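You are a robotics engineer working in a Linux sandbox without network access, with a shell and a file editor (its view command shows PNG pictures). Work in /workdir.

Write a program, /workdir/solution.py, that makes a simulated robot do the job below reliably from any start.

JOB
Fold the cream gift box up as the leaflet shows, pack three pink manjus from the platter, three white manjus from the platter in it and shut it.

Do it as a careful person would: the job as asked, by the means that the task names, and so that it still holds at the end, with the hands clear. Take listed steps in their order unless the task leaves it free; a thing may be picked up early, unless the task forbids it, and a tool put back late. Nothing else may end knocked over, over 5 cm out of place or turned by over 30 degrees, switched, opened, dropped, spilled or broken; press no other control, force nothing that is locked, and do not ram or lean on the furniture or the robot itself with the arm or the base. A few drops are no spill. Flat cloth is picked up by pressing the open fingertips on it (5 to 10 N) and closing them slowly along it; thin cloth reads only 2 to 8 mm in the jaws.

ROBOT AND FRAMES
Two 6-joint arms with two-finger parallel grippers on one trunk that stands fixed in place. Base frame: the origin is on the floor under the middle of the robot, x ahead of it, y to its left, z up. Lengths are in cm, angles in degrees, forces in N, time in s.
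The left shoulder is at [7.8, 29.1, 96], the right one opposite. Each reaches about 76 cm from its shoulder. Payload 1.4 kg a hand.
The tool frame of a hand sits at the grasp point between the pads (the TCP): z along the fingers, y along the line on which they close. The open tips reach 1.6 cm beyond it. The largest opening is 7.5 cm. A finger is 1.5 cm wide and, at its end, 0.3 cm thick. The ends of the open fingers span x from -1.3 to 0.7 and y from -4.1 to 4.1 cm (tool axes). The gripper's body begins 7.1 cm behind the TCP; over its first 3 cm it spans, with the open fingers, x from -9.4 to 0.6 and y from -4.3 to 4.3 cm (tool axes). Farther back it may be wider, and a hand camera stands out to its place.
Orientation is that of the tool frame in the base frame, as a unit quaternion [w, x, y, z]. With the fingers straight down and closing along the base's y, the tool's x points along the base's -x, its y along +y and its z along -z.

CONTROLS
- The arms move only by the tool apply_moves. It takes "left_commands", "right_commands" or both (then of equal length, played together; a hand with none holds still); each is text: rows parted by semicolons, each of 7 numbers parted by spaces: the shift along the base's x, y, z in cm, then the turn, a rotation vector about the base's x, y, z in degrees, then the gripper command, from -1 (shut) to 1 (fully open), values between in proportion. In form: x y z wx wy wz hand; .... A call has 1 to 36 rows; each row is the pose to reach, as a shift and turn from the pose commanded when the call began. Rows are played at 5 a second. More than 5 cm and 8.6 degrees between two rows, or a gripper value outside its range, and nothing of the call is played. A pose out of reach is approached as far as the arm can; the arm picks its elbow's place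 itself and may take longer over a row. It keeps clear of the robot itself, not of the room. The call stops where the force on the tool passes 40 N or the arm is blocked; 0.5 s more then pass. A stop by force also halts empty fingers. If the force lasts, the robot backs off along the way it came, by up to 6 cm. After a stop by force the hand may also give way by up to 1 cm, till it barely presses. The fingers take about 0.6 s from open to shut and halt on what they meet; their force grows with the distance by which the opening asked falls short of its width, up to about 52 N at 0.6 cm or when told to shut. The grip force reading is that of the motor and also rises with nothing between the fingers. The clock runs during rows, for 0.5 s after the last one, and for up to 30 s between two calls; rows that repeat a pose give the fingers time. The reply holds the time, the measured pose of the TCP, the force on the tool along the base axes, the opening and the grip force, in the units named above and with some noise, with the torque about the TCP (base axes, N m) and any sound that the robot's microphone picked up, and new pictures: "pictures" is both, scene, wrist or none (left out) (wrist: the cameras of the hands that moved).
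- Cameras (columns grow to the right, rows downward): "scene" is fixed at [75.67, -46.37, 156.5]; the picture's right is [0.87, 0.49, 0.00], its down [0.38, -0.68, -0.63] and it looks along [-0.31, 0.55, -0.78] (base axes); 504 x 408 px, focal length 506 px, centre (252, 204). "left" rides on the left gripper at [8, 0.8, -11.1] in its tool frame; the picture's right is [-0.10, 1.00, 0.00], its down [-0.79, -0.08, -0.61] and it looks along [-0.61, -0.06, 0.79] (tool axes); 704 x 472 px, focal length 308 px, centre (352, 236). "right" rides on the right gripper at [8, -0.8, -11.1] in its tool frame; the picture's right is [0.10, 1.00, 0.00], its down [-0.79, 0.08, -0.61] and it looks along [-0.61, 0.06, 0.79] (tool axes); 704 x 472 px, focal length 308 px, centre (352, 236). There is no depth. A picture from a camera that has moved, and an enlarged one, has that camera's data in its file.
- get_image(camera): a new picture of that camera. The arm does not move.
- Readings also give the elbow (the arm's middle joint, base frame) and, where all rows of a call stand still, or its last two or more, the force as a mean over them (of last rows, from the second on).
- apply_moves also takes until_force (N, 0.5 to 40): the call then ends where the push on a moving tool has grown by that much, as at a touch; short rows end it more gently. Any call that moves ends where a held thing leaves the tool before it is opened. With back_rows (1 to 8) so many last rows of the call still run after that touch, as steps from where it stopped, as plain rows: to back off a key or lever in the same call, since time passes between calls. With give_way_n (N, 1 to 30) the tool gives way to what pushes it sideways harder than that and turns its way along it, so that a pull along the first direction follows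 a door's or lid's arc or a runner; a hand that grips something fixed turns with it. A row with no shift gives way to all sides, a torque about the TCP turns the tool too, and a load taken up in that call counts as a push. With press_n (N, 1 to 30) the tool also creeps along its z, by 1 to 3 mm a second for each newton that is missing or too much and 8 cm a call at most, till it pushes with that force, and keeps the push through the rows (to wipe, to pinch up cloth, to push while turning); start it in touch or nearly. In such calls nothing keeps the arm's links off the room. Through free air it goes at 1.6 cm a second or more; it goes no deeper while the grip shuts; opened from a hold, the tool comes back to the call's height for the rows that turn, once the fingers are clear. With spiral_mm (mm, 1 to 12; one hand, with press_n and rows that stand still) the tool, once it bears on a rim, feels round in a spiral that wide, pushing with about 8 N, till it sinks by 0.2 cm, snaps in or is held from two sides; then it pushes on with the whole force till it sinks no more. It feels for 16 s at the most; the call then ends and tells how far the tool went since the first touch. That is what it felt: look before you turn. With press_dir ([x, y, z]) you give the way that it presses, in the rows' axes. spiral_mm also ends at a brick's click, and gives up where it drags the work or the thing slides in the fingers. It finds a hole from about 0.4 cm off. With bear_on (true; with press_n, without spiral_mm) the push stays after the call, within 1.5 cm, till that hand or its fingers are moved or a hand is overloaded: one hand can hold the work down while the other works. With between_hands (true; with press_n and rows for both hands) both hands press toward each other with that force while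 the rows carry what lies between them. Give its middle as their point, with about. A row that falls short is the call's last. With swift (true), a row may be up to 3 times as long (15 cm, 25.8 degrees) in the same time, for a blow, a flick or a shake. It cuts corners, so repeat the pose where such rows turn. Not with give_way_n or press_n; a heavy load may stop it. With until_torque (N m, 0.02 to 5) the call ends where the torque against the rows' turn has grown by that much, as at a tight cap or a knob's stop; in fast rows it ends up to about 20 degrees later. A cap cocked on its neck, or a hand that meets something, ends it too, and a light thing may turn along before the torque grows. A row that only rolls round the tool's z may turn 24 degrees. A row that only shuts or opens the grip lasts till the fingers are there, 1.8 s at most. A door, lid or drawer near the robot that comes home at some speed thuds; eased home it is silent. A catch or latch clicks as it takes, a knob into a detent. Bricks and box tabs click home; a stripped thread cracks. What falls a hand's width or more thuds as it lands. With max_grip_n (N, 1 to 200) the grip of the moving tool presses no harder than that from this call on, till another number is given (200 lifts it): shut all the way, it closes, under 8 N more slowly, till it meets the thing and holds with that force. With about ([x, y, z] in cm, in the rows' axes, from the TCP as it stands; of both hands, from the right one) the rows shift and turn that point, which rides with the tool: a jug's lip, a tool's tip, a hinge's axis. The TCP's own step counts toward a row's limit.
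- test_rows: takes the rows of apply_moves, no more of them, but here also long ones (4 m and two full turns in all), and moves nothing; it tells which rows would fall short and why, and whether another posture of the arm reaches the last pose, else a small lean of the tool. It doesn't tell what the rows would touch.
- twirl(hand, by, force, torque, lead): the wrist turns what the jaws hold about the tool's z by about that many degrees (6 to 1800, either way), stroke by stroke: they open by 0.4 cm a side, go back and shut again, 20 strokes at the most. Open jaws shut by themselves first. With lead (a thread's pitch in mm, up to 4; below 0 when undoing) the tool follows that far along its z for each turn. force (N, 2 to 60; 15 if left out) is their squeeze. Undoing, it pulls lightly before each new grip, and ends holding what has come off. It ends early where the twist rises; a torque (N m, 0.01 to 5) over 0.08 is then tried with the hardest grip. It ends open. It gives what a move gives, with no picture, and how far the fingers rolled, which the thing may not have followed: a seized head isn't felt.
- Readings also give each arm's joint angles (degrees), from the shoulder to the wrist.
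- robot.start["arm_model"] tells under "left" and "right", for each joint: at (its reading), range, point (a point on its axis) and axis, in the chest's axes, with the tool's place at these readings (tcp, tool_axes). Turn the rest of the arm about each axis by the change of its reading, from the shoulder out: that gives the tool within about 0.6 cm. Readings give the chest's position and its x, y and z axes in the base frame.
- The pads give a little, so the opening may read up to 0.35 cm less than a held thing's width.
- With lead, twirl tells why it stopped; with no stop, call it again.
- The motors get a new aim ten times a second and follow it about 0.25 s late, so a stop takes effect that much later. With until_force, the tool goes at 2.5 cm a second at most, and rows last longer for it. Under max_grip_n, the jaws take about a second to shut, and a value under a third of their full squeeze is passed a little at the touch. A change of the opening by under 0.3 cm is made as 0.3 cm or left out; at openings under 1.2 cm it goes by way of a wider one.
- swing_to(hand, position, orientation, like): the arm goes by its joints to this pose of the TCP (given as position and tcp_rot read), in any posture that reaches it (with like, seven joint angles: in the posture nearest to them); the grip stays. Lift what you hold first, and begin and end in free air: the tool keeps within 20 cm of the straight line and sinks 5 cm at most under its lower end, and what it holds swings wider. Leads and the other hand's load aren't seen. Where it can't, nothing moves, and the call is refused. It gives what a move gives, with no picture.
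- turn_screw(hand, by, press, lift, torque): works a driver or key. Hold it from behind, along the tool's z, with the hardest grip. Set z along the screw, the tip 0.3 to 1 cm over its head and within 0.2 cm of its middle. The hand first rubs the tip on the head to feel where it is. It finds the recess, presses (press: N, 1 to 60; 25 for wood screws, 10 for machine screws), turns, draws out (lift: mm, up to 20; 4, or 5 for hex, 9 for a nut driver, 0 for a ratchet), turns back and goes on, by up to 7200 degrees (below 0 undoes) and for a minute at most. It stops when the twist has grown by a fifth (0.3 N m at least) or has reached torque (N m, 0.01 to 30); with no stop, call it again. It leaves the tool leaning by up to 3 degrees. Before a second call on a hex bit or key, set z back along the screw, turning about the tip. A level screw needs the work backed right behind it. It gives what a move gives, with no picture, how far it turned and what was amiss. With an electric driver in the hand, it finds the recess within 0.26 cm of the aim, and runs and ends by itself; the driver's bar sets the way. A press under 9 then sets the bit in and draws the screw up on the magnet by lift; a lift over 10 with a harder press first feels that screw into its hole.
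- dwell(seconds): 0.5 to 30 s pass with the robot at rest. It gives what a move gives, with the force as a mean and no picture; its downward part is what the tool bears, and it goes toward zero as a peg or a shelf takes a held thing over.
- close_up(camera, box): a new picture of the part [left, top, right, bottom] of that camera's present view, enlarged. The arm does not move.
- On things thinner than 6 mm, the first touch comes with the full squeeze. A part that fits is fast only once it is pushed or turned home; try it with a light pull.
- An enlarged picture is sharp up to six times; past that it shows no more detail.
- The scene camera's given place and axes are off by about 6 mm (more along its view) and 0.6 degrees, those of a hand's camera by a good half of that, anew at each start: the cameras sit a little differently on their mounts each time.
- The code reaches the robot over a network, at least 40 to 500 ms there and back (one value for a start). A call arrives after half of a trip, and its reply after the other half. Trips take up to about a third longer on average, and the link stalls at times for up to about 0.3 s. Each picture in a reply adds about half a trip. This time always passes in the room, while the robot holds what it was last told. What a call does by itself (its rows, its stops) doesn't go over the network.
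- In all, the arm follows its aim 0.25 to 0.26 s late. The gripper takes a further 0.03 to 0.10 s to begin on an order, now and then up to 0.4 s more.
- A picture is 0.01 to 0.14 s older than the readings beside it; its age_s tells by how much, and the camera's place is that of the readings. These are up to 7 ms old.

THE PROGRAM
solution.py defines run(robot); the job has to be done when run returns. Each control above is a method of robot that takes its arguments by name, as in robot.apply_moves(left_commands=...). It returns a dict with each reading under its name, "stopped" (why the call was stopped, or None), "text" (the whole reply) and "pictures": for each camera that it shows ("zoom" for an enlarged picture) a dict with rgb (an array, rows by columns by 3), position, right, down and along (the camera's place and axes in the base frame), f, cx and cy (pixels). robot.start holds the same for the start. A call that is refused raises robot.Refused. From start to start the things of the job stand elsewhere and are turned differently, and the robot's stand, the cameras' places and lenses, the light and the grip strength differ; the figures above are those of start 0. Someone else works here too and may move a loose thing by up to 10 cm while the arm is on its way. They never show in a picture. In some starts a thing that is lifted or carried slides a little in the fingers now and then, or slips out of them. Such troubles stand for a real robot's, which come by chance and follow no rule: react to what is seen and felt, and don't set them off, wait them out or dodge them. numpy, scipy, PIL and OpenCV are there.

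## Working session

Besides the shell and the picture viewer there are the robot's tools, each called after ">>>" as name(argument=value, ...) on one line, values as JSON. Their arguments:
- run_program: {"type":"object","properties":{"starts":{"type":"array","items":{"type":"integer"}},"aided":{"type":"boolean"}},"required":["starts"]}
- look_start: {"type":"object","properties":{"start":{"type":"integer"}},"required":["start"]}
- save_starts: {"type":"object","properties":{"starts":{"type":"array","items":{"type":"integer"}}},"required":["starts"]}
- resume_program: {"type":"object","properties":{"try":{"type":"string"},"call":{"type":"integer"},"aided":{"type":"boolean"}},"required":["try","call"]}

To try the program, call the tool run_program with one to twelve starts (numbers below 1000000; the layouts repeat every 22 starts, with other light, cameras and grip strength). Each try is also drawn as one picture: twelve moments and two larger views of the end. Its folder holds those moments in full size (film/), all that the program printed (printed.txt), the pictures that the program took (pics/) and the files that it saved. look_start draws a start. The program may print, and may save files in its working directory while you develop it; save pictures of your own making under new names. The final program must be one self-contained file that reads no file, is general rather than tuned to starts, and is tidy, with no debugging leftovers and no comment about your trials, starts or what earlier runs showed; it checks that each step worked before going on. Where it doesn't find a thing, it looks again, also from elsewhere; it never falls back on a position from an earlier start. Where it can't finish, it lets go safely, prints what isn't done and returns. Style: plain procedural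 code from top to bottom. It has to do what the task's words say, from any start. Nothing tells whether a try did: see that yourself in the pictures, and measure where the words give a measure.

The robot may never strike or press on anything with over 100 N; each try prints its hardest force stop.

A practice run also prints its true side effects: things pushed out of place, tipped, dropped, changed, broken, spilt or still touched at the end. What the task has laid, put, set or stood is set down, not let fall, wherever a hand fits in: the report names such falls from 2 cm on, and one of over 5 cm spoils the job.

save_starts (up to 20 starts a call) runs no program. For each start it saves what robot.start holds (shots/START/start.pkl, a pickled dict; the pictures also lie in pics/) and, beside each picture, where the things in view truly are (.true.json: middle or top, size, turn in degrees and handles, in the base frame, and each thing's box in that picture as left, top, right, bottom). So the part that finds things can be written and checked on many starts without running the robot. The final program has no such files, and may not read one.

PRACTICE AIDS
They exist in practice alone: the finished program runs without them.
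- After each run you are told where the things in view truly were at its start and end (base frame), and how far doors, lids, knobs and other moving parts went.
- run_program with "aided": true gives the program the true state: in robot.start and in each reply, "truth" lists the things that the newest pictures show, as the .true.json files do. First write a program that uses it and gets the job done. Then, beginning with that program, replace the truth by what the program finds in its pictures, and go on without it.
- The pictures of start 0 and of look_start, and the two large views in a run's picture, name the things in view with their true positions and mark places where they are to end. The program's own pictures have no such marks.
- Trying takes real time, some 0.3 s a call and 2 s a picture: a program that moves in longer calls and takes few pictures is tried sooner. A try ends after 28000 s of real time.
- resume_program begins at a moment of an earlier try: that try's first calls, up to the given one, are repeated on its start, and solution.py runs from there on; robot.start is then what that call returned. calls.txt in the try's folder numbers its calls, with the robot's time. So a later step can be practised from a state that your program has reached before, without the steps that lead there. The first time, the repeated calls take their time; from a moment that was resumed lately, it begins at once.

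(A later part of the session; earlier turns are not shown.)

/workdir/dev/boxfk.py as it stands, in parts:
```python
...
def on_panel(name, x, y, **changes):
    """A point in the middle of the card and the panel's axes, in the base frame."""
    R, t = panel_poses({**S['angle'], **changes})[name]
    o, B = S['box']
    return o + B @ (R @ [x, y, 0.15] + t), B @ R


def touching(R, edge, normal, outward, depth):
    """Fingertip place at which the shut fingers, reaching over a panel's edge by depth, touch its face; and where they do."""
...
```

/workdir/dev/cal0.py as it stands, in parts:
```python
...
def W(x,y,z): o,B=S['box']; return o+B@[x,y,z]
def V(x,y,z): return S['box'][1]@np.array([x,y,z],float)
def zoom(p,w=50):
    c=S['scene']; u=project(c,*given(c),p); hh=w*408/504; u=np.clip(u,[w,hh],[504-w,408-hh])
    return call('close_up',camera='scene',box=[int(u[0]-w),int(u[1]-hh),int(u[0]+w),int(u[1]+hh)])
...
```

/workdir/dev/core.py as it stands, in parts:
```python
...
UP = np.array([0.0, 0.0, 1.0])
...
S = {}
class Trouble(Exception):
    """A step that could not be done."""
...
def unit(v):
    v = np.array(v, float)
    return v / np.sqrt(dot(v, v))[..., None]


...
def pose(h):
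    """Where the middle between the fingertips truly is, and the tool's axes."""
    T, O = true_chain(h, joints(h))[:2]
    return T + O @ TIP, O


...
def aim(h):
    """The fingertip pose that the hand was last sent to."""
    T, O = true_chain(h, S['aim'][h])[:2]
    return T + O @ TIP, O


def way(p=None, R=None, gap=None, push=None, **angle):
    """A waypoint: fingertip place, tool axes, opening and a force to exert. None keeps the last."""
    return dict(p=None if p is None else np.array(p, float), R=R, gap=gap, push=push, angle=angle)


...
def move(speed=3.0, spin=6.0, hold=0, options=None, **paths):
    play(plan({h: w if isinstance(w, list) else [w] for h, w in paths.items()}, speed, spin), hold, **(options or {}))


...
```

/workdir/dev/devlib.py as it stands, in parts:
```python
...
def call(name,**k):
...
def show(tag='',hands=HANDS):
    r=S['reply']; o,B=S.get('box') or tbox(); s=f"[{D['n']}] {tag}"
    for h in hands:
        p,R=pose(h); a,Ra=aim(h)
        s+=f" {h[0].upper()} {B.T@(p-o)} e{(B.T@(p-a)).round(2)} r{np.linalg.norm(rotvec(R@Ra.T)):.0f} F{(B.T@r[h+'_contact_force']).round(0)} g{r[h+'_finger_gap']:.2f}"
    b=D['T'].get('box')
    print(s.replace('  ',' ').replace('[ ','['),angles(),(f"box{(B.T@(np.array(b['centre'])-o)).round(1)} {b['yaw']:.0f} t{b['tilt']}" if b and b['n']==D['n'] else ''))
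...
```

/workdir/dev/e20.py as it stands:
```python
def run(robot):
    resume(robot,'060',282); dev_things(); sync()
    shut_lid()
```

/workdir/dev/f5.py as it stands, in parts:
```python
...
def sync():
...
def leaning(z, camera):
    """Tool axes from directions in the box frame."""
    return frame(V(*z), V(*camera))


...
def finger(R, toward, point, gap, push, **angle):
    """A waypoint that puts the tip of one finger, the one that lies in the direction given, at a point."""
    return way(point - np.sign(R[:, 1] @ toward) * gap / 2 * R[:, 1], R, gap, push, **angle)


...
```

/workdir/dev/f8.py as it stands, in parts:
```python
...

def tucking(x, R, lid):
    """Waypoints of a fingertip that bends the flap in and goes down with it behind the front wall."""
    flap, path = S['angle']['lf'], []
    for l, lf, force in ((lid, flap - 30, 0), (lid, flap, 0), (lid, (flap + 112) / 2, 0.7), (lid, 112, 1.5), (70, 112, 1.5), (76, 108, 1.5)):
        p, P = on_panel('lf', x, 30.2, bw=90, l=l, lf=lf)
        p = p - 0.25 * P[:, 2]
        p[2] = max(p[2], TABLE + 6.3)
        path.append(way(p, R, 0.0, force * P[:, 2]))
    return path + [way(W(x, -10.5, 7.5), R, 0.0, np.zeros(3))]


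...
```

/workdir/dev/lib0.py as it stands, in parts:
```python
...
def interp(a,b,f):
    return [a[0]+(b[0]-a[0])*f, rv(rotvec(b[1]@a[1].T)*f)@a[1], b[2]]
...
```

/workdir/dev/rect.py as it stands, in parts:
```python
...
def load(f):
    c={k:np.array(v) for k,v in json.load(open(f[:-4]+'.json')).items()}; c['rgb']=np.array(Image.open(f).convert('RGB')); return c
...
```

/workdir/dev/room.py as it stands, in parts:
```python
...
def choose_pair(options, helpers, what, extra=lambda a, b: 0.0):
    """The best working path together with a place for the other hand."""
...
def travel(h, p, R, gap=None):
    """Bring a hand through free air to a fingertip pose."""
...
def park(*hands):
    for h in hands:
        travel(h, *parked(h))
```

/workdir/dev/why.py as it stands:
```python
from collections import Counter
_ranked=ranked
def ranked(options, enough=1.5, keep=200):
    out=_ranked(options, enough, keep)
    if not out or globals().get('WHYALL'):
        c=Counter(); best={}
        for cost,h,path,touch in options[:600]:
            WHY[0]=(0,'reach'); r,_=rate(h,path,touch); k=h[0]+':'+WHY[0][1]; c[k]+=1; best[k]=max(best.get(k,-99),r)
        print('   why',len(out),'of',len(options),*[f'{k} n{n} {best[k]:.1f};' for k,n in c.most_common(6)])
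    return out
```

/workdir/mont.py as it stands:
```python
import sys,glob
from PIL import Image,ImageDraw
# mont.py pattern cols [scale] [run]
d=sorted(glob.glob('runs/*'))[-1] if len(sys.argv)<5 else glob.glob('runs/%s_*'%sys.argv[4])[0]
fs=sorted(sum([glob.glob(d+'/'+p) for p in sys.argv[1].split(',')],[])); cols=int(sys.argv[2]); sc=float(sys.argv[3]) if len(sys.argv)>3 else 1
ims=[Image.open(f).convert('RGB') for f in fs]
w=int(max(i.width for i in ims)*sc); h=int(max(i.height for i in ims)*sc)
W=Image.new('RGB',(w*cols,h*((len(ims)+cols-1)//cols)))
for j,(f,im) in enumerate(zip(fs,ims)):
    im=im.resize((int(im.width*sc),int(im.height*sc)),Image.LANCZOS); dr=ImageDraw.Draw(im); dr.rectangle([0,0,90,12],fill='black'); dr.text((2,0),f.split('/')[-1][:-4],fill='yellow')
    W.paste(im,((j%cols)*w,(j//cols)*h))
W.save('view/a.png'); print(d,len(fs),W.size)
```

```bash
cd /workdir; cat dev/f5.py dev/f7.py; cat dev/e13.py dev/e15.py dev/e16.py
```

```text
# ---------------------------------------------------------------- folding
def sync():
    if globals().get('DRY'):
        if not D.pop('fresh',0): return
    else: call('get_image',camera='scene')
    S['box']=tbox()
    for k,v in D['T'].items():
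        if 'now' in v: S['angle'][k]=v['now']
    print('   sync',S['box'][0][:2],D['T']['box']['yaw'],*[f'{k}{v:.0f}' for k,v in S['angle'].items() if abs(v)>0.5])

def dev_things():
    m=np.array([x['centre'] for x in D['manju']]); c=m.mean(0); T=turn([0,0,-45])
    S['things']={'platter':(np.array([c[0],c[1],73.8]),T,np.array([7,11,1.8])),
                 'leaflet':(np.array([c[0],c[1],86.0])+T@[-24.5,46,0],T,np.array([21,11,14.0]))}

def leaning(z, camera):
    """Tool axes from directions in the box frame."""
    return frame(V(*z), V(*camera))


def holds(spots, path, force=16.0):
    """Ways for a hand to press the base down at one of the spots while the path is played."""
    strongest = max((w['push'] * [1, 1, 0] for w in path if w['push'] is not None), key=np.linalg.norm)
    moments = [dict(w, push=-force * UP) for w, v in zip(path, path[1:] + [way()]) if w['angle'] != v['angle']] + [way(push=-force * UP - 0.7 * strongest)]

    def helpers(h):
        options = []
        for x, y, extra in spots:
            p = W(x, y, 0.3)
            for pitch in (-15, 0, 15, 25, 35, 45):
                for side in (-30, -15, 0, 15, 30):
                    for roll in (-90, -45, 0, 45, 90):
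                        R = tool(h, p, pitch, side, roll)
                        cost = extra + abs(pitch) / 60 + abs(side) / 40 + abs(roll) / 300
                        path = [dict(w, p=p, R=R, gap=0.0) for w in moments] + [way(p - 2.5 * R[:, 2], R, 0.0)]
                        options.append((cost, h, path, ('table',)))
        return options
    return helpers


def press(b):
    h, w = b['hand'], b['path'][0]
    travel(h, w['p'] - 2.5 * w['R'][:, 2], w['R'], 0.0)
    move(speed=0.7, **{h: [way(w['p'] + 0.4 * UP), way(w['p'], push=w['push'])]})


def release(h):
    p, R = aim(h)
    move(speed=1.0, **{h: [way(push=np.zeros(3)), way(p - 2.5 * R[:, 2])]})


def work(a, b, path, speed=1.0, hold=0):
    """Play a path while the other hand presses and takes up most of the sideways force."""
    load = b['path'][0]['push']
    counter = [way(push=None if w['push'] is None else load - 0.7 * w['push'] * [1, 1, 0]) for w in path]
    return move(speed=speed, hold=hold, **{a['hand']: path, b['hand']: counter})


def carry(centre, yaw):
    o, B = S['box']
    o2, B2 = np.array([*centre, TABLE]), turn([0, 0, yaw])
    options = []
    for h in HANDS:
        for name, sx in (('ls', -1), ('rs', 1)):
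            if S['angle'].get(name, 0) > 45:
                for y in (-4, 0, 3, 5.5):
                    for camera in (-1, 1):
                        for lean in (0.0,):
                            R = leaning((-sx * lean, 0, -1), (0, camera, 0))
                            p = on_panel(name, sx * 13.2, y)[0]
                            options.append((abs(y - 3) / 10, h, [way(p - 4 * R[:, 2], R, 4.0), way(p, R, 4.0)], (name,)))
    for a in ranked(options):
        h, (above, grip) = a['hand'], a['path']
        goal = way(o2 + B2 @ B.T @ (grip['p'] - o) + 0.2 * UP, B2 @ B.T @ grip['R'], 4.0)
        S['box'] = o2, B2
        fits = rate(h, [goal, dict(goal, p=goal['p'] - 4 * goal['R'][:, 2])], ('ls', 'rs'))
        S['box'] = o, B
        if fits[0] > 0.3:
            break
    else:
        raise Trouble('no room to move the box')
    debug('carry', a)
    travel(h, above['p'], above['R'], 4.0)
    move(speed=1.0, hold=3, **{h: [grip, way(gap=0.0)]}); show('grip', [h])
    move(speed=1.0, spin=3, hold=1, **{h: dict(goal, gap=0.0)})
    S['box'] = o2, B2; show('moved', [h])
    move(speed=1.0, **{h: [way(gap=3.0), way(), way(), way(goal['p'] - 4 * goal['R'][:, 2])]})
    park(h)


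def fold_ear(name, last, depth=2.7, force=1.3):
    sx, sy, wall = (1 if name[0] == 'r' else -1), (1 if name[1] == 'b' else -1), name[0] + 's'
    now, first = S['angle'][wall], S['angle'].get(name, 0)
    angles = [first - 22] + list(np.linspace(first, last, 11))
    leans = np.interp(angles, [first, first + 30, 95, 150], [now, min(90, now + 8), min(90, now + 8), min(now, 72)])
    states = [{name: a, wall: s} for a, s in zip(angles, leans)]
    radii = np.interp(angles, [30, 90], [4.9, 4.3])
    places = [on_panel(name, sx * 15.0, sy * (7.33 + r), **state) for r, state in zip(radii, states)]
    options = []
    for h in HANDS:
        for pitch, side, roll, follow in product(range(-20, 31, 10), range(-24, 25, 12), range(-100, 101, 25), (0, 0.5, 1)):
            rolls = roll - sx * sy * follow * (np.clip(angles, first, 999) - (first + last) / 2)
            R, path, levers = tool(h, places[6][0], pitch, side), [], []
            if np.abs(rolls).max() > 115 or any(posture(h, places[i][0], R @ turn([0, 0, rolls[i]])) is None for i in (0, 6)):
                continue
            for i, (state, (edge, P)) in enumerate(zip(states, places)):
                Ri = R @ turn([0, 0, rolls[i]])
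                p, contact = touching(Ri, edge, P[:, 2], sx * P[:, 0], depth)
                p[2] = max(p[2], TABLE + 1.1)
                path.append(way(p, Ri, 0.0, force * np.clip(i / 4, 0, 1) * P[:, 2], **state))
                levers.append((edge - p) @ P[:, 2] + 1.5 * max(0, sy * P[:, 1] @ Ri[:, 0]) * (i < 5))
            slant = np.degrees(np.arccos(-R[:, 2] @ places[6][1][:, 0] * sx))
            cost = slant / 40 + 2 * max(levers[1:5]) + 0.8 * max(levers[5:]) + follow / 4 + (SIDE[h] == sx) / 4
            options.append((cost, h, [dict(path[0], p=path[0]['p'] + 3.5 * UP)] + path, (name, wall, 'table')))
    a, b = choose_pair(options, holds([(-sx * x, -sy * y, max(0, abs(y) - 5) / 15) for x in (0, 5.5) for y in (-10.5, -4.5, 0, 4.5, 10.5)], options[0][2], 10), 'fold the ' + name)
    h, path = a['hand'], a['path']
    press(b)
    travel(h, path[0]['p'], path[0]['R'], 0.0)
    work(a, b, path[1:8]); show('half', [h])
    work(a, b, path[8:], hold=1); show('over', [h])
    call('dwell', seconds=7)
    rest = 0.6 * last
    back = [dict(w, push=np.zeros(3)) for w in path[:0:-1] if w['angle'][name] > rest - 25]
    work(a, b, back + [way(back[-1]['p'] + 3.5 * UP)]); show('back', [h])
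    S['angle'][name] = rest
    release(b['hand'])
    park(h, b['hand'])



def finger(R, toward, point, gap, push, **angle):
    """A waypoint that puts the tip of one finger, the one that lies in the direction given, at a point."""
    return way(point - np.sign(R[:, 1] @ toward) * gap / 2 * R[:, 1], R, gap, push, **angle)


def brush(name, x, y, outward, states, camera, tilt, follow, lean, lift, squeeze):
    """Waypoints that raise a flat panel by the grip of one pad on its edge."""
    edge, P0 = on_panel(name, x, y)
    out = P0 @ [*outward, 0]
    along = cross(UP, out)
    R = frame(-UP - 0.07 * out + tilt * along, camera * along)
    path = [finger(R, out, edge + d * out + (z - 0.15) * UP, 6.5, -down * UP - inward * out)
            for d, z, down, inward in ((1.2, 2.5, 0, 0), (1.1, 0.5, 0, 0), (0.9, 0, 2.5, 0), (0, 0, 2.5, squeeze))]
    for i, state in enumerate(states):
        edge, P = on_panel(name, x, y, **state)
        Ri = turn(follow * rotvec(P @ P0.T)) @ turn(lean * i / len(states) * along) @ R
        path.append(finger(Ri, out, edge - 0.15 * P[:, 2], 6.5, P @ [-squeeze * outward[0], -squeeze * outward[1], lift], **state))
    free = way(path[-1]['p'] + 1.5 * out, Ri, 6.5, np.zeros(3), **state)
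    return path + [free, dict(free, p=free['p'] + 3 * UP)]


def scoop(name, x, y, outward, states, forces, camera, tilt, deep=1.3):
    """Waypoints that push a raised panel over: with a pad behind its edge, past the upright with the tip on its face."""
    out, path = V(*outward, 0), []
    along = cross(UP, out)
    for state, force in zip(states, forces):
        edge, P = on_panel(name, x, y, **state)
        r, t = P @ [*outward, 0], P[:, 2]
        lean = np.interp(r @ out, [0, 0.8], [0.07, 0.21])
        point = edge - 0.15 * t - deep * (unit(UP - lean * out) if r @ out > 0 else r)
        point[2] = max(point[2], TABLE + 0.2)
        push = force * unit(t - out * max(0, r @ out))
        path.append(finger(frame(-UP - lean * out + tilt * along, camera * along), out, point, 6.5, push, **state))
    before = dict(path[0], p=path[0]['p'] + 1.2 * out, push=np.zeros(3))
    return [dict(before, p=before['p'] + (deep + 2) * UP), before] + path


def perform(options, spots, what, press_n=16.0, extra=lambda a, b: 0.0):
    """Choose a path, hold the box down with the other hand and go to the path's beginning."""
    a, b = choose_pair(options, holds(spots, options[0][2], press_n), what, extra)
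    press(b)
    travel(a['hand'], *[a['path'][0][k] for k in ('p', 'R', 'gap')])
    return a, b


def finish(a, b):
    release(b['hand'])
    park(a['hand'], b['hand'])


def in_line(a, b):
    """The cost of holding beside the line of the working hand's push."""
    w = max((w for w in a['path'] if w['push'] is not None), key=lambda w: np.linalg.norm(w['push'][:2]))
    return abs(cross(w['p'] - b['path'][0]['p'], w['push'])[2]) / 40


def lift(options, spots, what, press_n=16.0):
    a, b = perform(options, spots, what, press_n, in_line)
    work(a, b, a['path'][1:4], 0.6); show('in', [a['hand']])
    work(a, b, a['path'][4:-2], 1.5); show('up', [a['hand']])
    call('dwell', seconds=2)
    work(a, b, a['path'][-2:])
    finish(a, b)


def bend(options, spots, what, seconds):
    a, b = perform(options, spots, what, 14.0, in_line)
    path = a['path']
    work(a, b, path[1:], hold=1); show('over', [a['hand']])
    call('dwell', seconds=seconds)
    back = [dict(w, push=np.zeros(3)) for w in path[-2:len(path) // 3:-1]]
    work(a, b, back + [way(back[-1]['p'] + 3.5 * UP)])
    finish(a, b)


def side_options(name, make):
    sx = 1 if name == 'rs' else -1
    options = [(abs(y) / 12 + abs(tilt) * 20 + (SIDE[h] == sx), h, make(sx * 15.2, y, (sx, 0), camera, tilt), ('table', name, name[0] + 'fe', name[0] + 'be'))
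               for h, y, camera, tilt in product(HANDS, range(-6, 7, 2), (-1, 1), (0, -0.1, 0.1))]
    return options, [(-sx * x, y, 0) for x in (3, 6) for y in (-5, -2.5, 0, 2.5, 5)]


def lift_side(name):
    states = [{name: a} for a in range(5, 31, 5)]
    lift(*side_options(name, lambda x, y, out, camera, tilt: brush(name, x, y, out, states, camera, tilt, 0.6, 0, 3.0, 11.0)), 'lift the ' + name)
    S['angle'][name] = 12


def bend_side(name, last):
    angles = np.linspace(S['angle'][name], last, max(4, int(last - S['angle'][name]) // 8))
    states, forces = [{name: a} for a in angles], np.interp(angles, [angles[0], angles[0] + 60, 128, 145], [1.5, 3.5, 4.5, 8])
    if last < 100: forces = 0 * forces + 1.0
    bend(*side_options(name, lambda x, y, out, camera, tilt: scoop(name, x, y, out, states, forces, camera, tilt, 1.6)), 'bend the ' + name, 8 if last > 100 else 0.5)
    S['angle'][name] = 85


def lift_front():
    states = [dict(fw=a, wt=0.15 * a, iw=0.15 * a) for a in (1, 2.5, 5, 8, 12, 16, 20, 24, 28, 32)]
    options = [((SIDE[h] == sx) + (1 - follow), h, brush('iw', sx * 9.72, -15.5, (sx, 0), states, camera, 0, follow, 10, 1.5, 9.0), ('table', 'iw', 'wt', 'fw'))
               for h, sx, camera, follow in product(HANDS, (-1, 1), (-1, 1), (0, 0.3, 0.6))]
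    lift(options, [(x, y, 0) for x in (-4, -2, 0, 2, 4) for y in (-6.5, -5, -3)], 'lift the front', 23.0)
    S['angle']['fw'] = 16


def bend_front():
    angles = np.linspace(S['angle']['fw'], 86, 9)
    states = [dict(fw=a, wt=b, iw=b) for a, b in zip(angles, np.interp(angles, [angles[0], angles[0] + 30], [0, 6]))]
    options = [(abs(x) / 12 + abs(tilt) * 5, h, scoop('iw', x, -18.22, (0, -1), states, [2.0] * 9, camera, tilt, 2.0), ('table', 'iw', 'wt', 'fw'))
               for h, x, camera, tilt in product(HANDS, (-2.5, 0, 2.5), (-1, 1), (0, -0.15, 0.15))]
    bend(options, [(x, y, max(0, y) / 5) for x in (-6, -3, 0, 3, 6) for y in (-1, 1.5, 4)], 'raise the front', 3)
    S['angle']['fw'] = 50


def trimmed(a, b, w, limit=8.0, within=0.45):
    """Go to a waypoint, adding to the push what the hand's error shows to be missing. Tells whether it got there."""
    h = a['hand']
    for _ in range(5):
        work(a, b, [dict(w, push=w['push'] + a['trim'])], 0.6)
        T, O, P, A = chain(h, S['aim'][h])
        J, error = np.radians(cross(A, T + O @ TIP - P)), aim(h)[0] - pose(h)[0]
        trim = a['trim'] + 0.7 * np.linalg.solve(0.573 * J.T @ (GIVE[:, None] * J), error)
        a['trim'] = trim * min(1, limit / max(np.linalg.norm(trim), 1e-6))
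        if np.linalg.norm(error) < within:
            return True
    return False


def roll_front(reach=3.9):
    inward, options = V(0, 1, 0), []
    now = S['angle']['fw']
    states = [(now - 10, 0, 0, 0), (now, 0, 0, 0), ((now + 86) / 2, 3, 3, 1), (85, 6, 6, 1.5), (87, 14, 11, 2), (87, 30, 13, 2.5), (87, 46, 13, 3), (88, 60, 14, 4),
              (88, 62, 25, 6), (88, 58, 42, 7), (88, 54, 59, 8), (88, 52, 75, 8), (89, 52, 90, 8), (89, 56, 100, 8)]
    for h, x, camera, tilt, lean in product(HANDS, (-2.5, 0, 2.5), (-1, 1), (0, -0.15, 0.15), (0.1, 0.2)):
        path = []
        for fw, wt, iw, force in states:
            R = leaning((tilt, lean * np.interp(wt + iw, [100, 150], [1, 0]), -1), (camera, 0, 0))
            state = dict(fw=fw, wt=wt, iw=iw)
            point, P = on_panel('iw', x, -13.44 - reach, **state)
            point = point - 0.15 * P[:, 2] - np.interp(wt + iw, [0, 12, 76, 92], [0.55, 0.3, 0.22, 0]) * inward
            wall = on_panel('fw', x, -12.75, **state)[0] - 0.15 * inward
            gap = np.clip((point - wall) @ R[:, 1] * np.sign(R[:, 1] @ inward) + np.interp(wt + iw, [70, 100], [0.8, 0]), 0, 7.5) * (wt > 10)
            path.append(finger(R, inward, point, gap, force * P[:, 2] * ([1, 1, 1] if wt + iw < 90 else [0, 0, 1]), **state))
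        options.append((abs(x) / 12 + abs(tilt) * 5 + (0.2 - lean) * 3, h, [dict(path[0], p=path[0]['p'] + 3 * UP)] + path, ('iw', 'wt', 'fw', 'rfe', 'lfe')))
    a, b = perform(options, [(x, y, max(0, y - 2) / 5) for x in (-6, -3, 0, 3, 6) for y in (2, 4, 5.5)], 'roll the front')
    h, path = a['hand'], a['path'][1:]
    a['trim'] = np.zeros(3)
    work(a, b, path[:3])
    for i in range(3, len(path)):
        ok = trimmed(a, b, path[i]); show(str(states[i][:3]) + str((S['box'][1].T @ a['trim']).round()), [h]) if i > 5 else 0
    move(hold=4, options=dict(max_grip_n=25), **{h: way(gap=0.0, push=-5 * UP)}); show('squeeze', [h]); zoom(W(3, -6, 3), 70)
    call('dwell', seconds=5); sync()
    move(speed=0.7, **{h: [way(push=np.zeros(3)), way(gap=3.0), way(), way(), way(aim(h)[0] + 6 * UP)]}); show('off', [h])
    S['angle'].update(fw=90, wt=90, iw=90, rs=90, ls=90, rfe=90, lfe=90)
    finish(a, b); zoom(W(3, -6, 3), 70)

def scoop(name, x, y, outward, states, forces, squeeze, camera, tilt, deep=1.2, gap=3.5):
    """Waypoints that push a raised panel over: with a pad behind its edge, past the upright with the tip on its face."""
    out, path = V(*outward, 0), []
    along = cross(UP, out)
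    for state, force in zip(states, forces):
        edge, P = on_panel(name, x, y, **state)
        r, t = P @ [*outward, 0], P[:, 2]
        slope = np.degrees(np.arctan2(r @ UP, r @ out))
        lean = np.interp(slope, [35, 90], [0.2, 0.07])
        point = edge - 0.15 * t - np.interp(slope, [30, 70], [max(0.65, deep - 0.55), deep]) * (unit(UP + lean * out) if slope < 90 else r)
        point[2] = max(point[2], TABLE)
        push = force * t - np.interp(slope, [25, 70], [squeeze, 0]) * r
        R = frame(-UP - lean * out + tilt * along, camera * along)
        path.append(finger(R, out, point, np.interp(slope, [25, 75], [6.5, gap]), push, **state))
    first = path[0]
    low = -1.5 * UP * (first['p'][2] < TABLE + 0.8)
    before = dict(first, p=first['p'] + 1.2 * out, push=low)
    return [dict(before, p=before['p'] + (deep + 2) * UP, push=np.zeros(3)), before, dict(first, push=first['push'] * [1, 1, 0] + low)] + path


def brush(name, x, y, outward, states, camera, tilt, lift, squeeze):
    """Waypoints that raise a flat panel by the grip of one pad on its edge."""
    edge, P = on_panel(name, x, y)
    out = P @ [*outward, 0]
    along = cross(UP, out)
    R = frame(-UP - 0.07 * out + tilt * along, camera * along)
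    path = [finger(R, out, edge + d * out + (z - 0.15) * UP, 6.5, -down * UP - inward * out)
            for d, z, down, inward in ((1.2, 2.5, 0, 0), (1.1, 0.5, 0, 0), (0.9, 0, 2.5, 0), (0, 0, 2.5, squeeze))]
    for i, state in enumerate(states):
        edge, P = on_panel(name, x, y, **state)
        push = P @ [-squeeze * outward[0], -squeeze * outward[1], lift * min(1, (i + 1) / 3)]
        path.append(finger(R, out, edge - 0.15 * P[:, 2], 6.5, push, **state))
    return path + [way(path[-1]['p'] + 1.5 * out, R, 6.5, np.zeros(3), **state)]


# edge points, outward direction, places to hold, what else may be touched, angle to reach, force that the crease takes
FOLDS = {'llw': ([(-13.95, y) for y in (19, 21, 23)], (-1, 0), list(product((2, 4.5, 7), (15.5, 17.5, 19.5))), (), 150, 4.8),
         'rlw': ([(13.95, y) for y in (19, 21, 23)], (1, 0), list(product((-2, -4.5, -7), (15.5, 17.5, 19.5))), (), 150, 4.8),
         'lf': ([(x, 31.35) for x in (-6, -3, 0, 3, 6)], (0, 1), list(product((-6, -3, 0, 3, 6), (17.5, 19))), (), 116, 4.5)}


def fold(name):
    points, outward, spots, touch, last, force = FOLDS[name]
    now = S['angle'].get(name, 0)
    first = max(now, 10)
    angles = np.linspace(first, last, int(last - first) // 9)
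    forces = force * np.interp(angles, [first, first + 13, 100, 162], [0.2, 0.8, 0.9, 1.6])
    options = []
    for h, point, camera, tilt in product(HANDS, points, (-1, 1), (0, -0.1, 0.1, -0.2, 0.2)):
        path = scoop(name, *point, outward, [{name: a} for a in angles], forces, 1.4 * force, camera, tilt, 1.5, 3.8)
        if now < 6:
            path = brush(name, *point, outward, [{name: a} for a in range(5, 36, 5)], camera, tilt, force, 2.1 * force) + path[1:]
        options.append((abs(tilt) * 10, h, path, ('table', name) + touch))
    a, b = perform(options, [(x, y, 0) for x, y in spots], 'fold the ' + name, 16.0, in_line)
    h, path = a['hand'], a['path']
    if now < 6:
        work(a, b, path[1:4], 0.6)
        work(a, b, path[4:11], 1.5, 12)
        work(a, b, path[11:12]); show('off', [h])
        path = path[11:]
    work(a, b, path[1:], hold=1); show('over', [h])
    call('dwell', seconds=8)
    back = [dict(w, push=np.zeros(3)) for w in path[-2:len(path) * 4 // 9:-1]]
    work(a, b, back + [way(back[-1]['p'] + 3.5 * UP)])
    S['angle'][name] = 0.6 * last
    finish(a, b)


LID_WAY = np.array([(0, 0), (5, 3), (20, 12), (38, 22), (58, 32), (74, 44), (86, 54), (90, 66), (90, 76), (90, 84), (90, 90)])


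def lid_states(first, last, step=8):
    totals = np.linspace(first, last, 2 + int(abs(last - first)) // step)
    return [dict(zip(('bw', 'l'), (np.interp(t, LID_WAY.sum(1), a) for a in LID_WAY.T))) for t in totals]


def raise_lid():
    now = S['angle'].get('bw', 0) + S['angle'].get('l', 0)
    options = []
    for h, x, camera, tilt in product(HANDS, (-4, 0, 4), (-1, 1), (0, -0.15, 0.15, -0.3, 0.3)):
        states = lid_states(max(now, 6), 105)
        path = scoop('l', x, 27.1, (0, 1), states, [1.5] * len(states), 3.0, camera, tilt, 2.0, 6.5)
        if now < 6:
            path = brush('l', x, 27.2, (0, 1), lid_states(3, 30, 9), camera, tilt, 1.5, 5.0) + path[1:]
        options.append((abs(tilt) * 4 + abs(x) / 10, h, path, ('table', 'l', 'lf')))
    a, b = perform(options, [(x, y, 0) for x in (-6, -3, 0, 3, 6) for y in (-5, -3)], 'raise the lid', 14.0, in_line)
    h, path = a['hand'], a['path']
    if now < 6:
        work(a, b, path[1:4], 0.6); show('in', [h])
        work(a, b, path[4:9], 1.5, 2); show('up', [h])
        work(a, b, path[9:10]); show('off', [h])
        path = path[9:]
    work(a, b, path[1:3]); show('in2', [h])
    work(a, b, path[3:8]); show('35', [h])
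    work(a, b, path[8:14]); show('half', [h])
    work(a, b, path[14:], hold=1); show('over', [h])
    call('dwell', seconds=8)
    back = [dict(w, push=np.zeros(3)) for w in path[-2:len(path) * 4 // 9:-1]]
    work(a, b, back + [way(back[-1]['p'] + 4.5 * UP)]); show('back', [h])
    S['angle'].update(bw=45, l=20)
    finish(a, b)
def run(robot):
    resume(robot,'030',59); dev_things(); sync()
    if globals().get('DRY'): S['angle'].update(ls=70,rs=70)
    for s in ('ls','rs'): bend_side(s,144); sync()
    carry((40.5,13),-45); sync()
    for e,l in (('lfe',155),('rfe',155),('lbe',157),('rbe',157)):
        fold_ear(e,l); sync()
    for s in ('ls','rs'):
        if globals().get('DRY'): S['angle'][s]=70
        bend_side(s,93); sync()
    lift_front(); sync()
    if S['angle']['fw']>6:
        bend_front(); sync()
        if S['angle']['fw']>20: roll_front(); sync()
def run(robot):
    resume(robot,'041',203); h='right'
    move(hold=5, options=dict(max_grip_n=200), **{h: way(gap=0.0, push=np.zeros(3))}); show('full', [h]); sync()
    move(hold=3, **{h: way(push=4*UP)}); show('pull', [h]); sync()
    move(hold=3, **{h: way(push=-6*UP)}); show('down', [h]); sync()
    move(speed=0.7, **{h: [way(push=np.zeros(3)), way(gap=3.0), way(), way(), way(aim(h)[0] + 6 * UP)]}); show('off', [h])
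    release('left'); park('right','left'); sync(); zoom(W(3, -6, 3), 70)
def run(robot):
    resume(robot,'042',206); h='right'
    move(**{h: way(push=np.zeros(3))}); release('left'); park('left')
    move(hold=3, options=dict(max_grip_n=18), **{h: way(gap=0.0)}); show('light', [h]); sync()
    for f in (10,17,24):
        move(hold=2, **{h: way(push=-f*UP)}); show('down %d'%f, [h]); sync()
    move(speed=0.7, **{h: [way(push=np.zeros(3)), way(gap=3.0), way(), way(), way(aim(h)[0] + 6 * UP)]}); show('off', [h])
    park('right'); sync(); zoom(W(3, -6, 3), 70)
```

```bash
cd /workdir; python3 mont.py 'pics/*zoom.png' 2 1 064
```

```text
runs/064_start0 2 (1008, 408)
```

View /workdir/view/a.png

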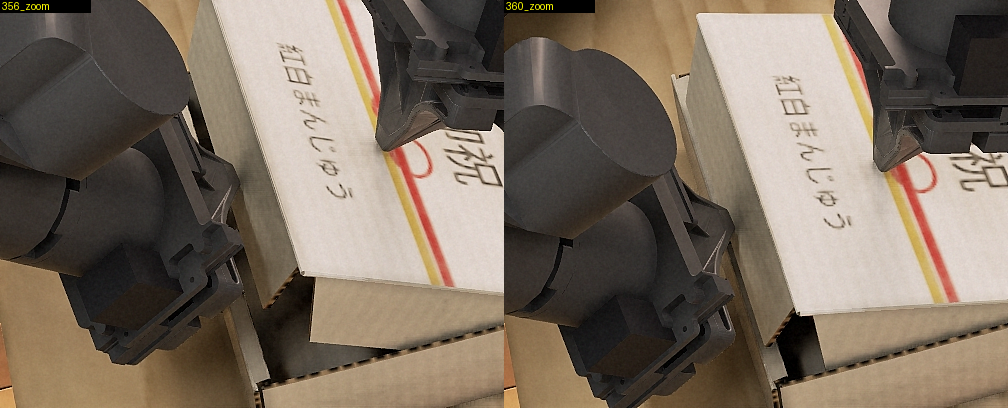

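```bash
cd /workdir
python3 - <<'E'
s=open('dev/f8.py').read()
i=s.index('def tucking')
s=s[:i]+'''def tucking(x, R):
    """Waypoints of a fingertip that bends the flap in and goes down with it behind the front wall."""
    flap, path = S['angle']['lf'], []
    for l, lf in ((64, flap - 30), (64, flap), (64, (flap + 112) / 2), (64, 112), (70, 112), (75, 108)):
        p, P = on_panel('lf', x, 30.0, bw=90, l=l, lf=lf)
        p = p - 0.25 * P[:, 2]
        path.append(way(p, R, 0.0, 0.1 * max(0, lf - flap) * unit(W(x, 7.65, 5.3) - p)))
    return path + [way(W(x, -10.5, 7.5), R, 0.0, np.zeros(3))]


def tuckers(h):
    options = []
    for x, pitch, slant, flip in product((0, 1.5, 3), (0.85, 1.1), (-0.3, 0, 0.3), (-1, 1)):
        R = leaning((slant, pitch, -1), (flip, 0, 0))
        seat = finger(R, UP, W(x, -6.7, 5.3), 1.8, -9 * UP)
        path = [way(seat['p'] + V(0, y, z), R, 1.8, np.zeros(3)) for y, z in ((-2.5, 2.5), (-0.1, 0.8))] + [seat]
        path += [dict(path[1], p=path[1]['p'] + V(0, -1, 0.4))] + [way(W(x, y, z), R, 0.0, np.zeros(3)) for y, z in ((-10.3, 6.3), (-10.8, 10))]
        options.append((abs(x) / 5 + abs(slant) * 2 + 1.1 - pitch, h, path + tucking(x, R), ('fw', 'wt', 'iw', 'rfe', 'lfe')))
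    return options


def astride(x, pitch, flip, lid, force):
    """A waypoint with one open finger behind the back wall and the other on the lid."""
    slope = np.radians(90 - lid)
    lean = np.tan(slope + np.arcsin(1.5 * np.cos(slope) / 7.6))
    R = leaning((pitch, -lean, -1), (flip, 0, 0))
    return finger(R, V(0, 1, 0), W(x, 7.85, 4.0), 7.4, force * V(0, -np.sin(slope), -np.cos(slope)), bw=90, l=lid)


def shut_lid():
    back, lid = S['angle']['bw'], S['angle'].get('l', 0)
    states = [dict(bw=a, l=b) for a, b in np.linspace((back, lid), (90, lid + 8), 2 + int(90 - back) // 10)]
    states += [dict(bw=90, l=a) for a in np.linspace(lid + 8, 56, 2 + int(abs(48 - lid)) // 10)[1:]]
    options = []
    for x, pitch, lean, flip in product((0, 1.5, 3), (0, 0.2, 0.4, 0.6, 0.8), (0.15, 0.3, 0.5), (-1, 1)):
        path = []
        for state in states:
            total = state['bw'] + state['l']
            edge, P = on_panel('l', x, 27.25, **state)
            R = leaning((pitch * np.interp(total, [60, 150], [1, 0.6]), -np.interp(total, [30, 80, 146], [lean, 0.55, 0.7]), -1), (flip, 0, 0))
            p = touching(R, edge, P[:, 2], P[:, 1], np.interp(total, [20, 70, 115, 146], [0.5, 2.5, 3, 7] if lid < 20 else [7, 7, 7, 7]))[0]
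            path.append(finger(R, P[:, 2], p, np.interp(total, [100, 146], [0, 7.4]), 1.3 * P[:, 2], **state))
        path += [astride(x, 0.6 * pitch, flip, l, force) for l, force in ((64, 1.5), (70, 2), (77, 5), (90, 10))]
        before = dict(path[0], p=path[0]['p'] + V(0, 2.5, 0), push=np.zeros(3))
        options.append((abs(x) / 10 + pitch + 2 * (0.5 - lean), 'left', [dict(before, p=before['p'] + 3 * UP), before] + path, ('l', 'lf', 'bw')))
    a, b = choose_pair(options, tuckers, 'shut the lid', lambda a, b: abs((a['path'][-1]['p'] - b['path'][-1]['p']) @ V(1, 0, 0)))
    k, tuck = b['hand'], b['path']
    travel(k, tuck[0]['p'], tuck[0]['R'], tuck[0]['gap'])
    move(speed=0.7, hold=1, **{k: tuck[1:3]}); show('seat', [k])
    h, path = a['hand'], a['path']
    travel(h, path[0]['p'], path[0]['R'], 0.0)
    move(speed=1.0, **{h: path[1:3]})
    for w in path[3:-3]:
        move(speed=0.7, hold=1, **{h: w})
        if (aim(h)[0] - pose(h)[0]) @ unit(w['push']) > 1.5: raise Trouble('the lid sticks')
    show('lid', [h])
    move(speed=0.7, **{k: tuck[3:6]})
    tuck = tuck[6:]
    backed = lambda w, t: dict(w, push=w['push'] - t['push'] * [1, 1, 0])
    move(speed=0.5, **{k: tuck[:2]}); show('touch')
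    move(speed=0.4, hold=1, **{k: tuck[2:4], h: [backed(path[-4], t) for t in tuck[2:4]]}); show('tuck'); zoom(W(0, -3, 6), 60)
    move(speed=0.3, **{k: tuck[4], h: backed(path[-3], tuck[4])}); show('down')
    move(speed=0.3, hold=1, **{k: tuck[5], h: backed(path[-2], tuck[5])}); show('in'); zoom(W(0, -3, 6), 60)
    move(speed=0.4, hold=1, **{k: way(push=np.zeros(3)), h: path[-2]}); show('ease')
    move(speed=0.7, **{k: tuck[6]}); park(k); sync()
    if S['angle']['lf'] < 80 and not globals().get('DRY'): raise Trouble('flap outside')
    move(speed=0.5, hold=1, **{h: path[-1]}); show('lid', [h])
    move(hold=2, **{h: way(push=-18 * UP)}); show('press', [h]); sync()
    call('dwell', seconds=8)
    move(speed=0.5, **{h: [way(push=np.zeros(3)), way(aim(h)[0] + V(0, 0.5, 4))]}); show('off', [h])
    call('dwell', seconds=30); sync()
    zoom(W(0, -3, 6), 60)
'''
open('dev/f8.py','w').write(s)
E
./mk.sh f5.py f6.py f7.py f8.py why.py e20.py; cd dev; OMP_NUM_THREADS=1 python3 dry.py 0 -v
```

```text
   sync [36.6  8.7] -45.0 ls90 lfe90 rfe90 lbe96 bw25 llw94 lf71 iw100 rs90 fw90 wt79 rbe98 rlw91
 > shut the lid l c1.2 leaflet1.3 p[ 2. 28. 10.] z[ 0.4 -0.1 -0.9] x[-0.9 -0.1 -0.4] r c0.9 robot-0.2 p[ 2. -10.  7.] z[-0.2 0.7 -0.7] x[-1. -0.1 0.1] apart -0.5
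[284] seat R [1.62 -7.29 4.64] e[0.12 0.01 0. ] r0 F[-0. -0. 0.] g1.80  
[299] lid L [1.53 4.77 6.19] e[0.03 -0.09 -0. ] r0 F[-0. -0. 0.] g7.40  
[301] touch L [1.53 4.77 6.19] e[0.03 -0.09 -0. ] r0 F[-0. -0. 0.] g7.40 R [1.62 -7.44 9.68] e[0.12 0.01 0. ] r0 F[-0. -0. 0.] g0.00  
[302] tuck L [1.47 4.97 6.19] e[-0.03 0.1  0. ] r0 F[-0. -0. 0.] g7.40 R [1.62 -5.66 8.68] e[0.12 0.01 0. ] r0 F[-0. -0. 0.] g0.00  
[303] down L [1.47 4.77 5.89] e[-0.03 0.1  0. ] r0 F[-0. -0. 0.] g7.40 R [1.61 -5.94 7.27] e[0.11 0.01 0. ] r0 F[-0. -0. 0.] g0.00  
[304] in L [1.47 4.58 5.51] e[-0.03 0.1  0. ] r0 F[-0. -0. 0.] g7.40 R [1.56 -6.27 6.08] e[0.06 0.01 0. ] r0 F[-0. -0. 0.] g0.00  
[305] ease L [1.47 4.58 5.51] e[-0.03 0.1  0. ] r0 F[-0. -0. 0.] g7.40 R [1.61 -6.27 6.08] e[0.11 0.01 0. ] r0 F[-0. -0. 0.] g0.00  
[308] lid L [1.47 4.33 4.73] e[-0.03 0.1  0. ] r0 F[-0. -0. 0.] g7.40  
[309] press L [1.47 4.33 4.73] e[-0.03 0.1  0. ] r0 F[-0. -0. 0.] g7.40  
[311] off L [1.53 4.62 8.73] e[0.03 -0.1 -0. ] r0 F[-0. -0. 0.] g7.40  
dry ok 312
```

>>> resume_program(try="060_start0", call=282, aided=true)

```text
start 0: the program crashed; ended at 993 s after 18 calls; force stops 0; side effects: bun box roll is still touched; bun box lid is still touched; bun box flap is still touched; picture: runs/065_start0/film.png
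truly, at the start (base frame, cm): cream gift box middle [40.8, 15.8, 72.1], turned -46.0 degrees; pink manju middle [63.1, 0.9, 74.2], turned -45.0 degrees; cream gift box inside top [40.9, 16.0, 72.3], turned -46.0 degrees; pink manju middle [57.6, -4.6, 74.2], turned -45.0 degrees; pink manju middle [52.1, -10.1, 74.2], turned -45.0 degrees; white manju middle [57.8, -15.8, 74.2], turned -45.0 degrees; white manju middle [63.3, -10.2, 74.2], turned -45.0 degrees; white manju middle [68.8, -4.7, 74.2], turned -45.0 degrees; cream gift box left front ear middle [24.6, 17.9, 72.1], turned to -0.0 degrees (shut 90.0, open 0.0); cream gift box front wall middle [33.4, 8.8, 72.1], turned to -0.0 degrees (shut 90.0, open 0.0); cream gift box wall top middle [31.3, 6.8, 72.1], turned to -0.0 degrees (shut 90.0, open 0.0); cream gift box left side middle [32.0, 25.0, 72.1], turned to 0.0 degrees (shut 90.0, open 0.0); cream gift box inner wall middle [29.3, 4.8, 72.1], turned to -0.0 degrees (shut 90.0, open 0.0); cream gift box right front ear middle [42.2, -0.4, 72.1], turned to -0.0 degrees (shut 90.0, open 0.0); cream gift box left back ear middle [39.3, 32.1, 72.1], turned to 0.0 degrees (shut 90.0, open 0.0); cream gift box back wall middle [48.2, 22.9, 72.1], turned to -0.0 degrees (shut 90.0, open 0.0)
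truly, at the end (base frame, cm): cream gift box middle [36.8, 9.0, 72.1], turned -44.0 degrees; pink manju middle [63.1, 0.9, 74.2], turned -45.0 degrees; pink manju middle [57.6, -4.6, 74.2], turned -45.0 degrees; pink manju middle [52.1, -10.1, 74.2], turned -45.0 degrees; white manju middle [57.8, -15.8, 74.2], turned -45.0 degrees; white manju middle [63.3, -10.2, 74.2], turned -45.0 degrees; white manju middle [68.8, -4.7, 74.2], turned -45.0 degrees; cream gift box wall top middle [31.7, 3.8, 77.3], turned to 78.8 degrees (shut 90.0, open 0.0); cream gift box lid middle [37.8, 10.0, 79.8], turned to 73.6 degrees (shut 90.0, open 0.0); cream gift box front wall middle [31.5, 3.6, 74.7], turned to 90.5 degrees (shut 90.0, open 0.0); cream gift box inner wall middle [32.0, 4.1, 74.9], turned to 100.3 degrees (shut 90.0, open 0.0); cream gift box lid flap middle [32.1, 4.2, 80.9], turned to 67.3 degrees (shut 90.0, open 0.0); cream gift box back wall middle [42.3, 14.6, 74.7], turned to 85.3 degrees (shut 90.0, open 0.0); cream gift box right lid wing middle [44.0, 2.5, 78.1], turned to 90.7 degrees (shut 90.0, open 0.0); cream gift box left lid wing middle [30.3, 16.0, 78.1], turned to 93.5 degrees (shut 90.0, open 0.0); cream gift box right side middle [44.1, 1.9, 74.7], turned to 89.9 degrees (shut 90.0, open 0.0)
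truly, parts that move: cream gift box left front ear turns from 90 (shut) to 0 (open) degrees: -0 at the start, -0 to -0 on the way, -0 at the end; cream gift box front wall turns from 90 (shut) to 0 (open) degrees: -0 at the start, -0 to 90.5 on the way, 90.5 at the end; cream gift box wall top turns from 90 (shut) to 0 (open) degrees: -0 at the start, -0 to 78.8 on the way, 78.8 at the end; cream gift box left side turns from 90 (shut) to 0 (open) degrees: 0 at the start, 0 to 89.9 on the way, 89.9 at the end; cream gift box inner wall turns from 90 (shut) to 0 (open) degrees: -0 at the start, -0 to 100.3 on the way, 100.3 at the end; cream gift box right front ear turns from 90 (shut) to 0 (open) degrees: -0 at the start, -0 to -0 on the way, -0 at the end; cream gift box left back ear turns from 90 (shut) to 0 (open) degrees: 0 at the start, 0 to 96.1 on the way, 96.1 at the end; cream gift box back wall turns from 90 (shut) to 0 (open) degrees: -0 at the start, -0 to 90.7 on the way, 85.3 at the end
   sync [36.6  8.7] -45.0 ls90 lfe90 rfe90 lbe96 bw25 llw94 lf71 iw100 rs90 fw90 wt79 rbe98 rlw91
 > shut the lid l c1.2 leaflet1.3 p[ 2. 28. 10.] z[ 0.4 -0.1 -0.9] x[-0.9 -0.1 -0.4] r c0.9 robot-0.2 p[ 2. -10.  7.] z[-0.2 0.7 -0.7] x[-1. -0.1 0.1] apart -0.5
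[285] seat R [1.55 -7.54 4.35] e[0.05 -0.23 -0.28] r1 F[0. -4. 13.] g1.89 fw=90 rbe=97 box[-0.1  0.4  0.1] -45 t0
Traceback (most recent call last):
  File "solution.py", line 1261, in run
    shut_lid()
    ~~~~~~~~^^
  File "solution.py", line 1231, in shut_lid
    if (aim(h)[0] - pose(h)[0]) @ unit(w['push']) > 1.5: raise Trouble('the lid sticks')
                                                         ^^^^^^^^^^^^^^^^^^^^^^^^^^^^^^^
<run_path>.Trouble: the lid sticks
```

```bash
cd /workdir; ls runs/065_start0/film; cat runs/065_start0/calls.txt | tail -8 | cut -c1-200; python3 - <<'E'
import pickle,numpy as np
np.set_printoptions(precision=2,suppress=True)
G={}; exec(open('solution.py').read(),G); S=G['S']
for n in range(288,301):
    try: a,b=pickle.load(open(f'runs/065_start0/state_{n}.pkl','rb'))
    except: continue
    S.update(a); o,B=S['box']
    for h in ('left',):
        q=b['meas'][h]; T,O=G['true_chain'](h,q)[:2]; p=T+O@G['TIP']; print(n,B.T@(p-o),B.T@(G['aim'](h)[0]-o),round(S['grip'][h],1),{k:round(v['now']) for k,v in b['T'].items() if 'now' in v and v['n']==n and k in('bw','l','lf')}, B.T@(np.array(b['T']['box']['centre'])-o))
E
```

```text
00_949s.png
01_949s.png
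02_950s.png
03_950s.png
04_950s.png
05_950s.png
06_950s.png
07_950s.png
08_950s.png
09_950s.png
10_993s.png
11_993s.png
293 977.0 s apply_moves
294 979.0 s apply_moves
295 980.7 s apply_moves
296 982.3 s apply_moves
297 984.1 s apply_moves
298 985.9 s apply_moves
299 988.8 s apply_moves
300 992.4 s apply_moves
288 [ 1.74 23.73 10.06] [ 1.5  24.04  9.53] 0.0 {'l': 2, 'lf': 72} [-0.07  0.35  0.1 ]
289 [ 1.8  21.61 12.6 ] [ 1.5  21.7  12.11] 0.0 {'l': 4, 'lf': 72} [-0.07  0.35  0.1 ]
290 [ 1.82 18.56 14.7 ] [ 1.5  18.89 14.18] 0.0 {'l': 6, 'lf': 72} [-0.07  0.35  0.1 ]
291 [ 1.59 15.1  16.  ] [ 1.5  15.7  15.66] 0.0 {'l': 8, 'lf': 72} [-0.07  0.35  0.2 ]
292 [ 1.61 11.91 16.79] [ 1.5  12.44 16.74] 0.0 {'l': 9, 'lf': 72} [-0.07  0.35  0.1 ]
293 [ 1.57  8.98 17.13] [ 1.5   9.47 17.21] 0.0 {'l': 9, 'lf': 72} [-0.07  0.35  0.1 ]
294 [ 1.67  6.05 17.17] [ 1.49  6.47 17.16] 0.0 {'l': 10, 'lf': 72} [-0.07  0.35  0.1 ]
295 [ 1.81  4.85 16.68] [ 1.5   5.02 16.38] 1.2 {'l': 18, 'lf': 72} [-0.07  0.35  0.2 ]
296 [ 1.79  3.4  15.19] [ 1.5   3.94 14.95] 2.7 {'bw': 91, 'l': 29, 'lf': 72} [-0.07  0.35  0.1 ]
297 [ 1.55  2.95 12.85] [ 1.5   3.62 12.51] 4.3 {'bw': 91, 'l': 38, 'lf': 72} [-0.07  0.35  0.1 ]
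298 [ 1.26  2.91 10.26] [ 1.5   3.81 10.04] 5.8 {'bw': 91, 'l': 49, 'lf': 72} [-0.07  0.35  0.1 ]
299 [ 1.74 -1.21 11.79] [ 1.49 -1.61 11.93] 7.4 {'bw': 91, 'l': 56, 'lf': 71} [-0.07  0.35  0.1 ]
300 [1.58 2.73 9.03] [1.5  4.86 6.19] 7.4 {'bw': 85, 'l': 74, 'lf': 67} [-0.07  0.35  0.1 ]
```

View /workdir/runs/065_start0/film.png

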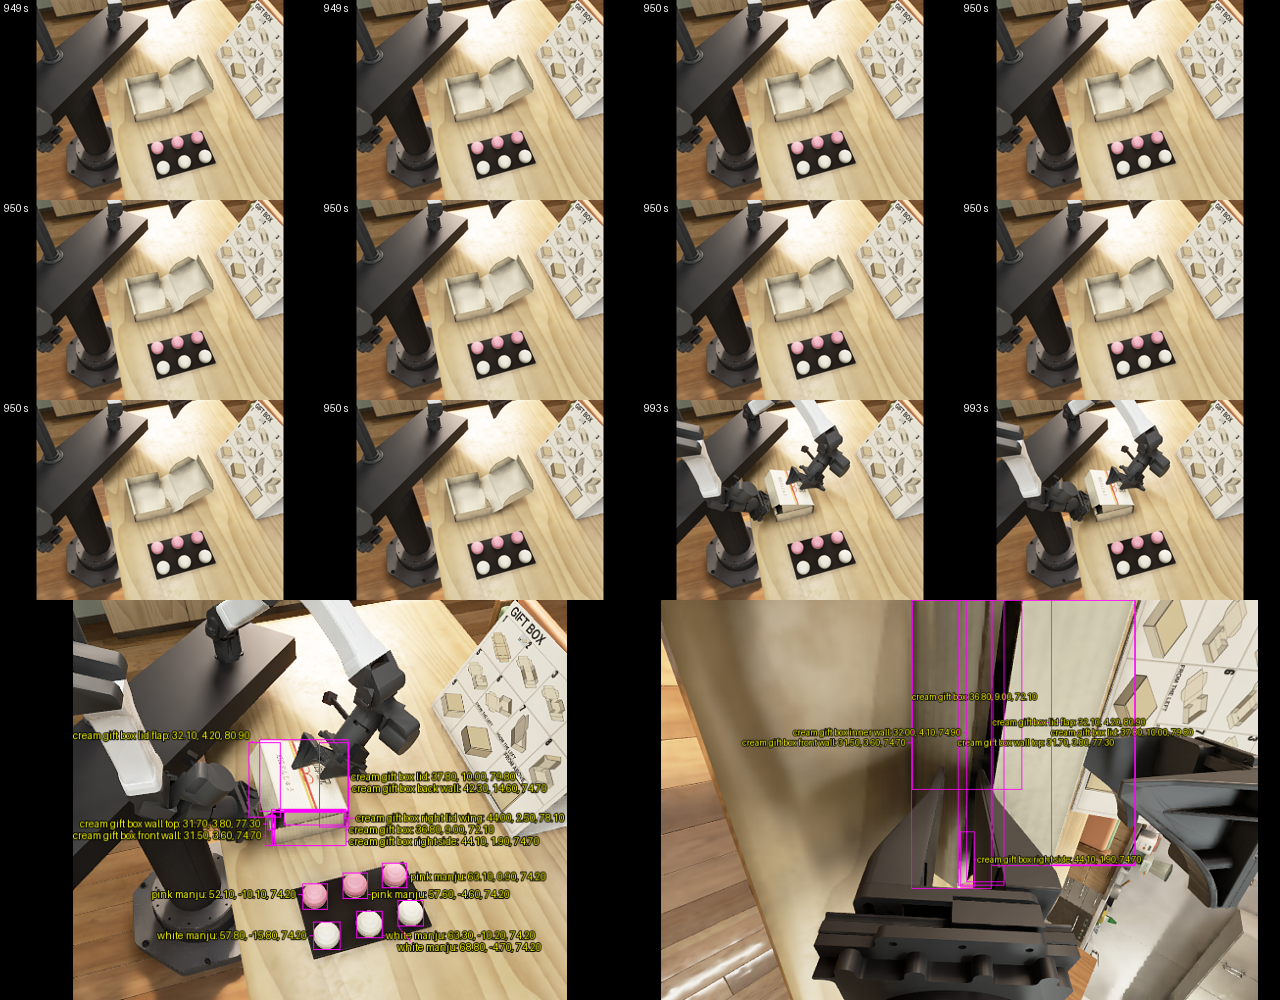

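```bash
cd /workdir; sed -i 's/path.append(finger(R, P\[:, 2\], p, np.interp(total, \[100, 146\]/path.append(finger(R, V(0, -1, 0), p, np.interp(total, [100, 146]/; s/\[0.5, 2.5, 3, 7\] if lid < 20 else \[7, 7, 7, 7\]/[0.5, 2.5, 3, 8.3] if lid < 20 else [7, 7, 7, 8.3]/' dev/f8.py; ./mk.sh f5.py f6.py f7.py f8.py why.py e20.py; cd dev; OMP_NUM_THREADS=1 python3 dry.py 0
```

```text
   sync [36.6  8.7] -45.0 ls90 lfe90 rfe90 lbe96 bw25 llw94 lf71 iw100 rs90 fw90 wt79 rbe98 rlw91
 > shut the lid l c1.4 leaflet1.4 p[ 3. 28. 10.] z[ 0.4 -0.1 -0.9] x[-0.9 -0.1 -0.4] r c1.2 robot0.9 p[ 3. -10.  7.] z[-0.2 0.7 -0.7] x[-1. -0.1 0.1] apart 0.5
dry ok 312
```

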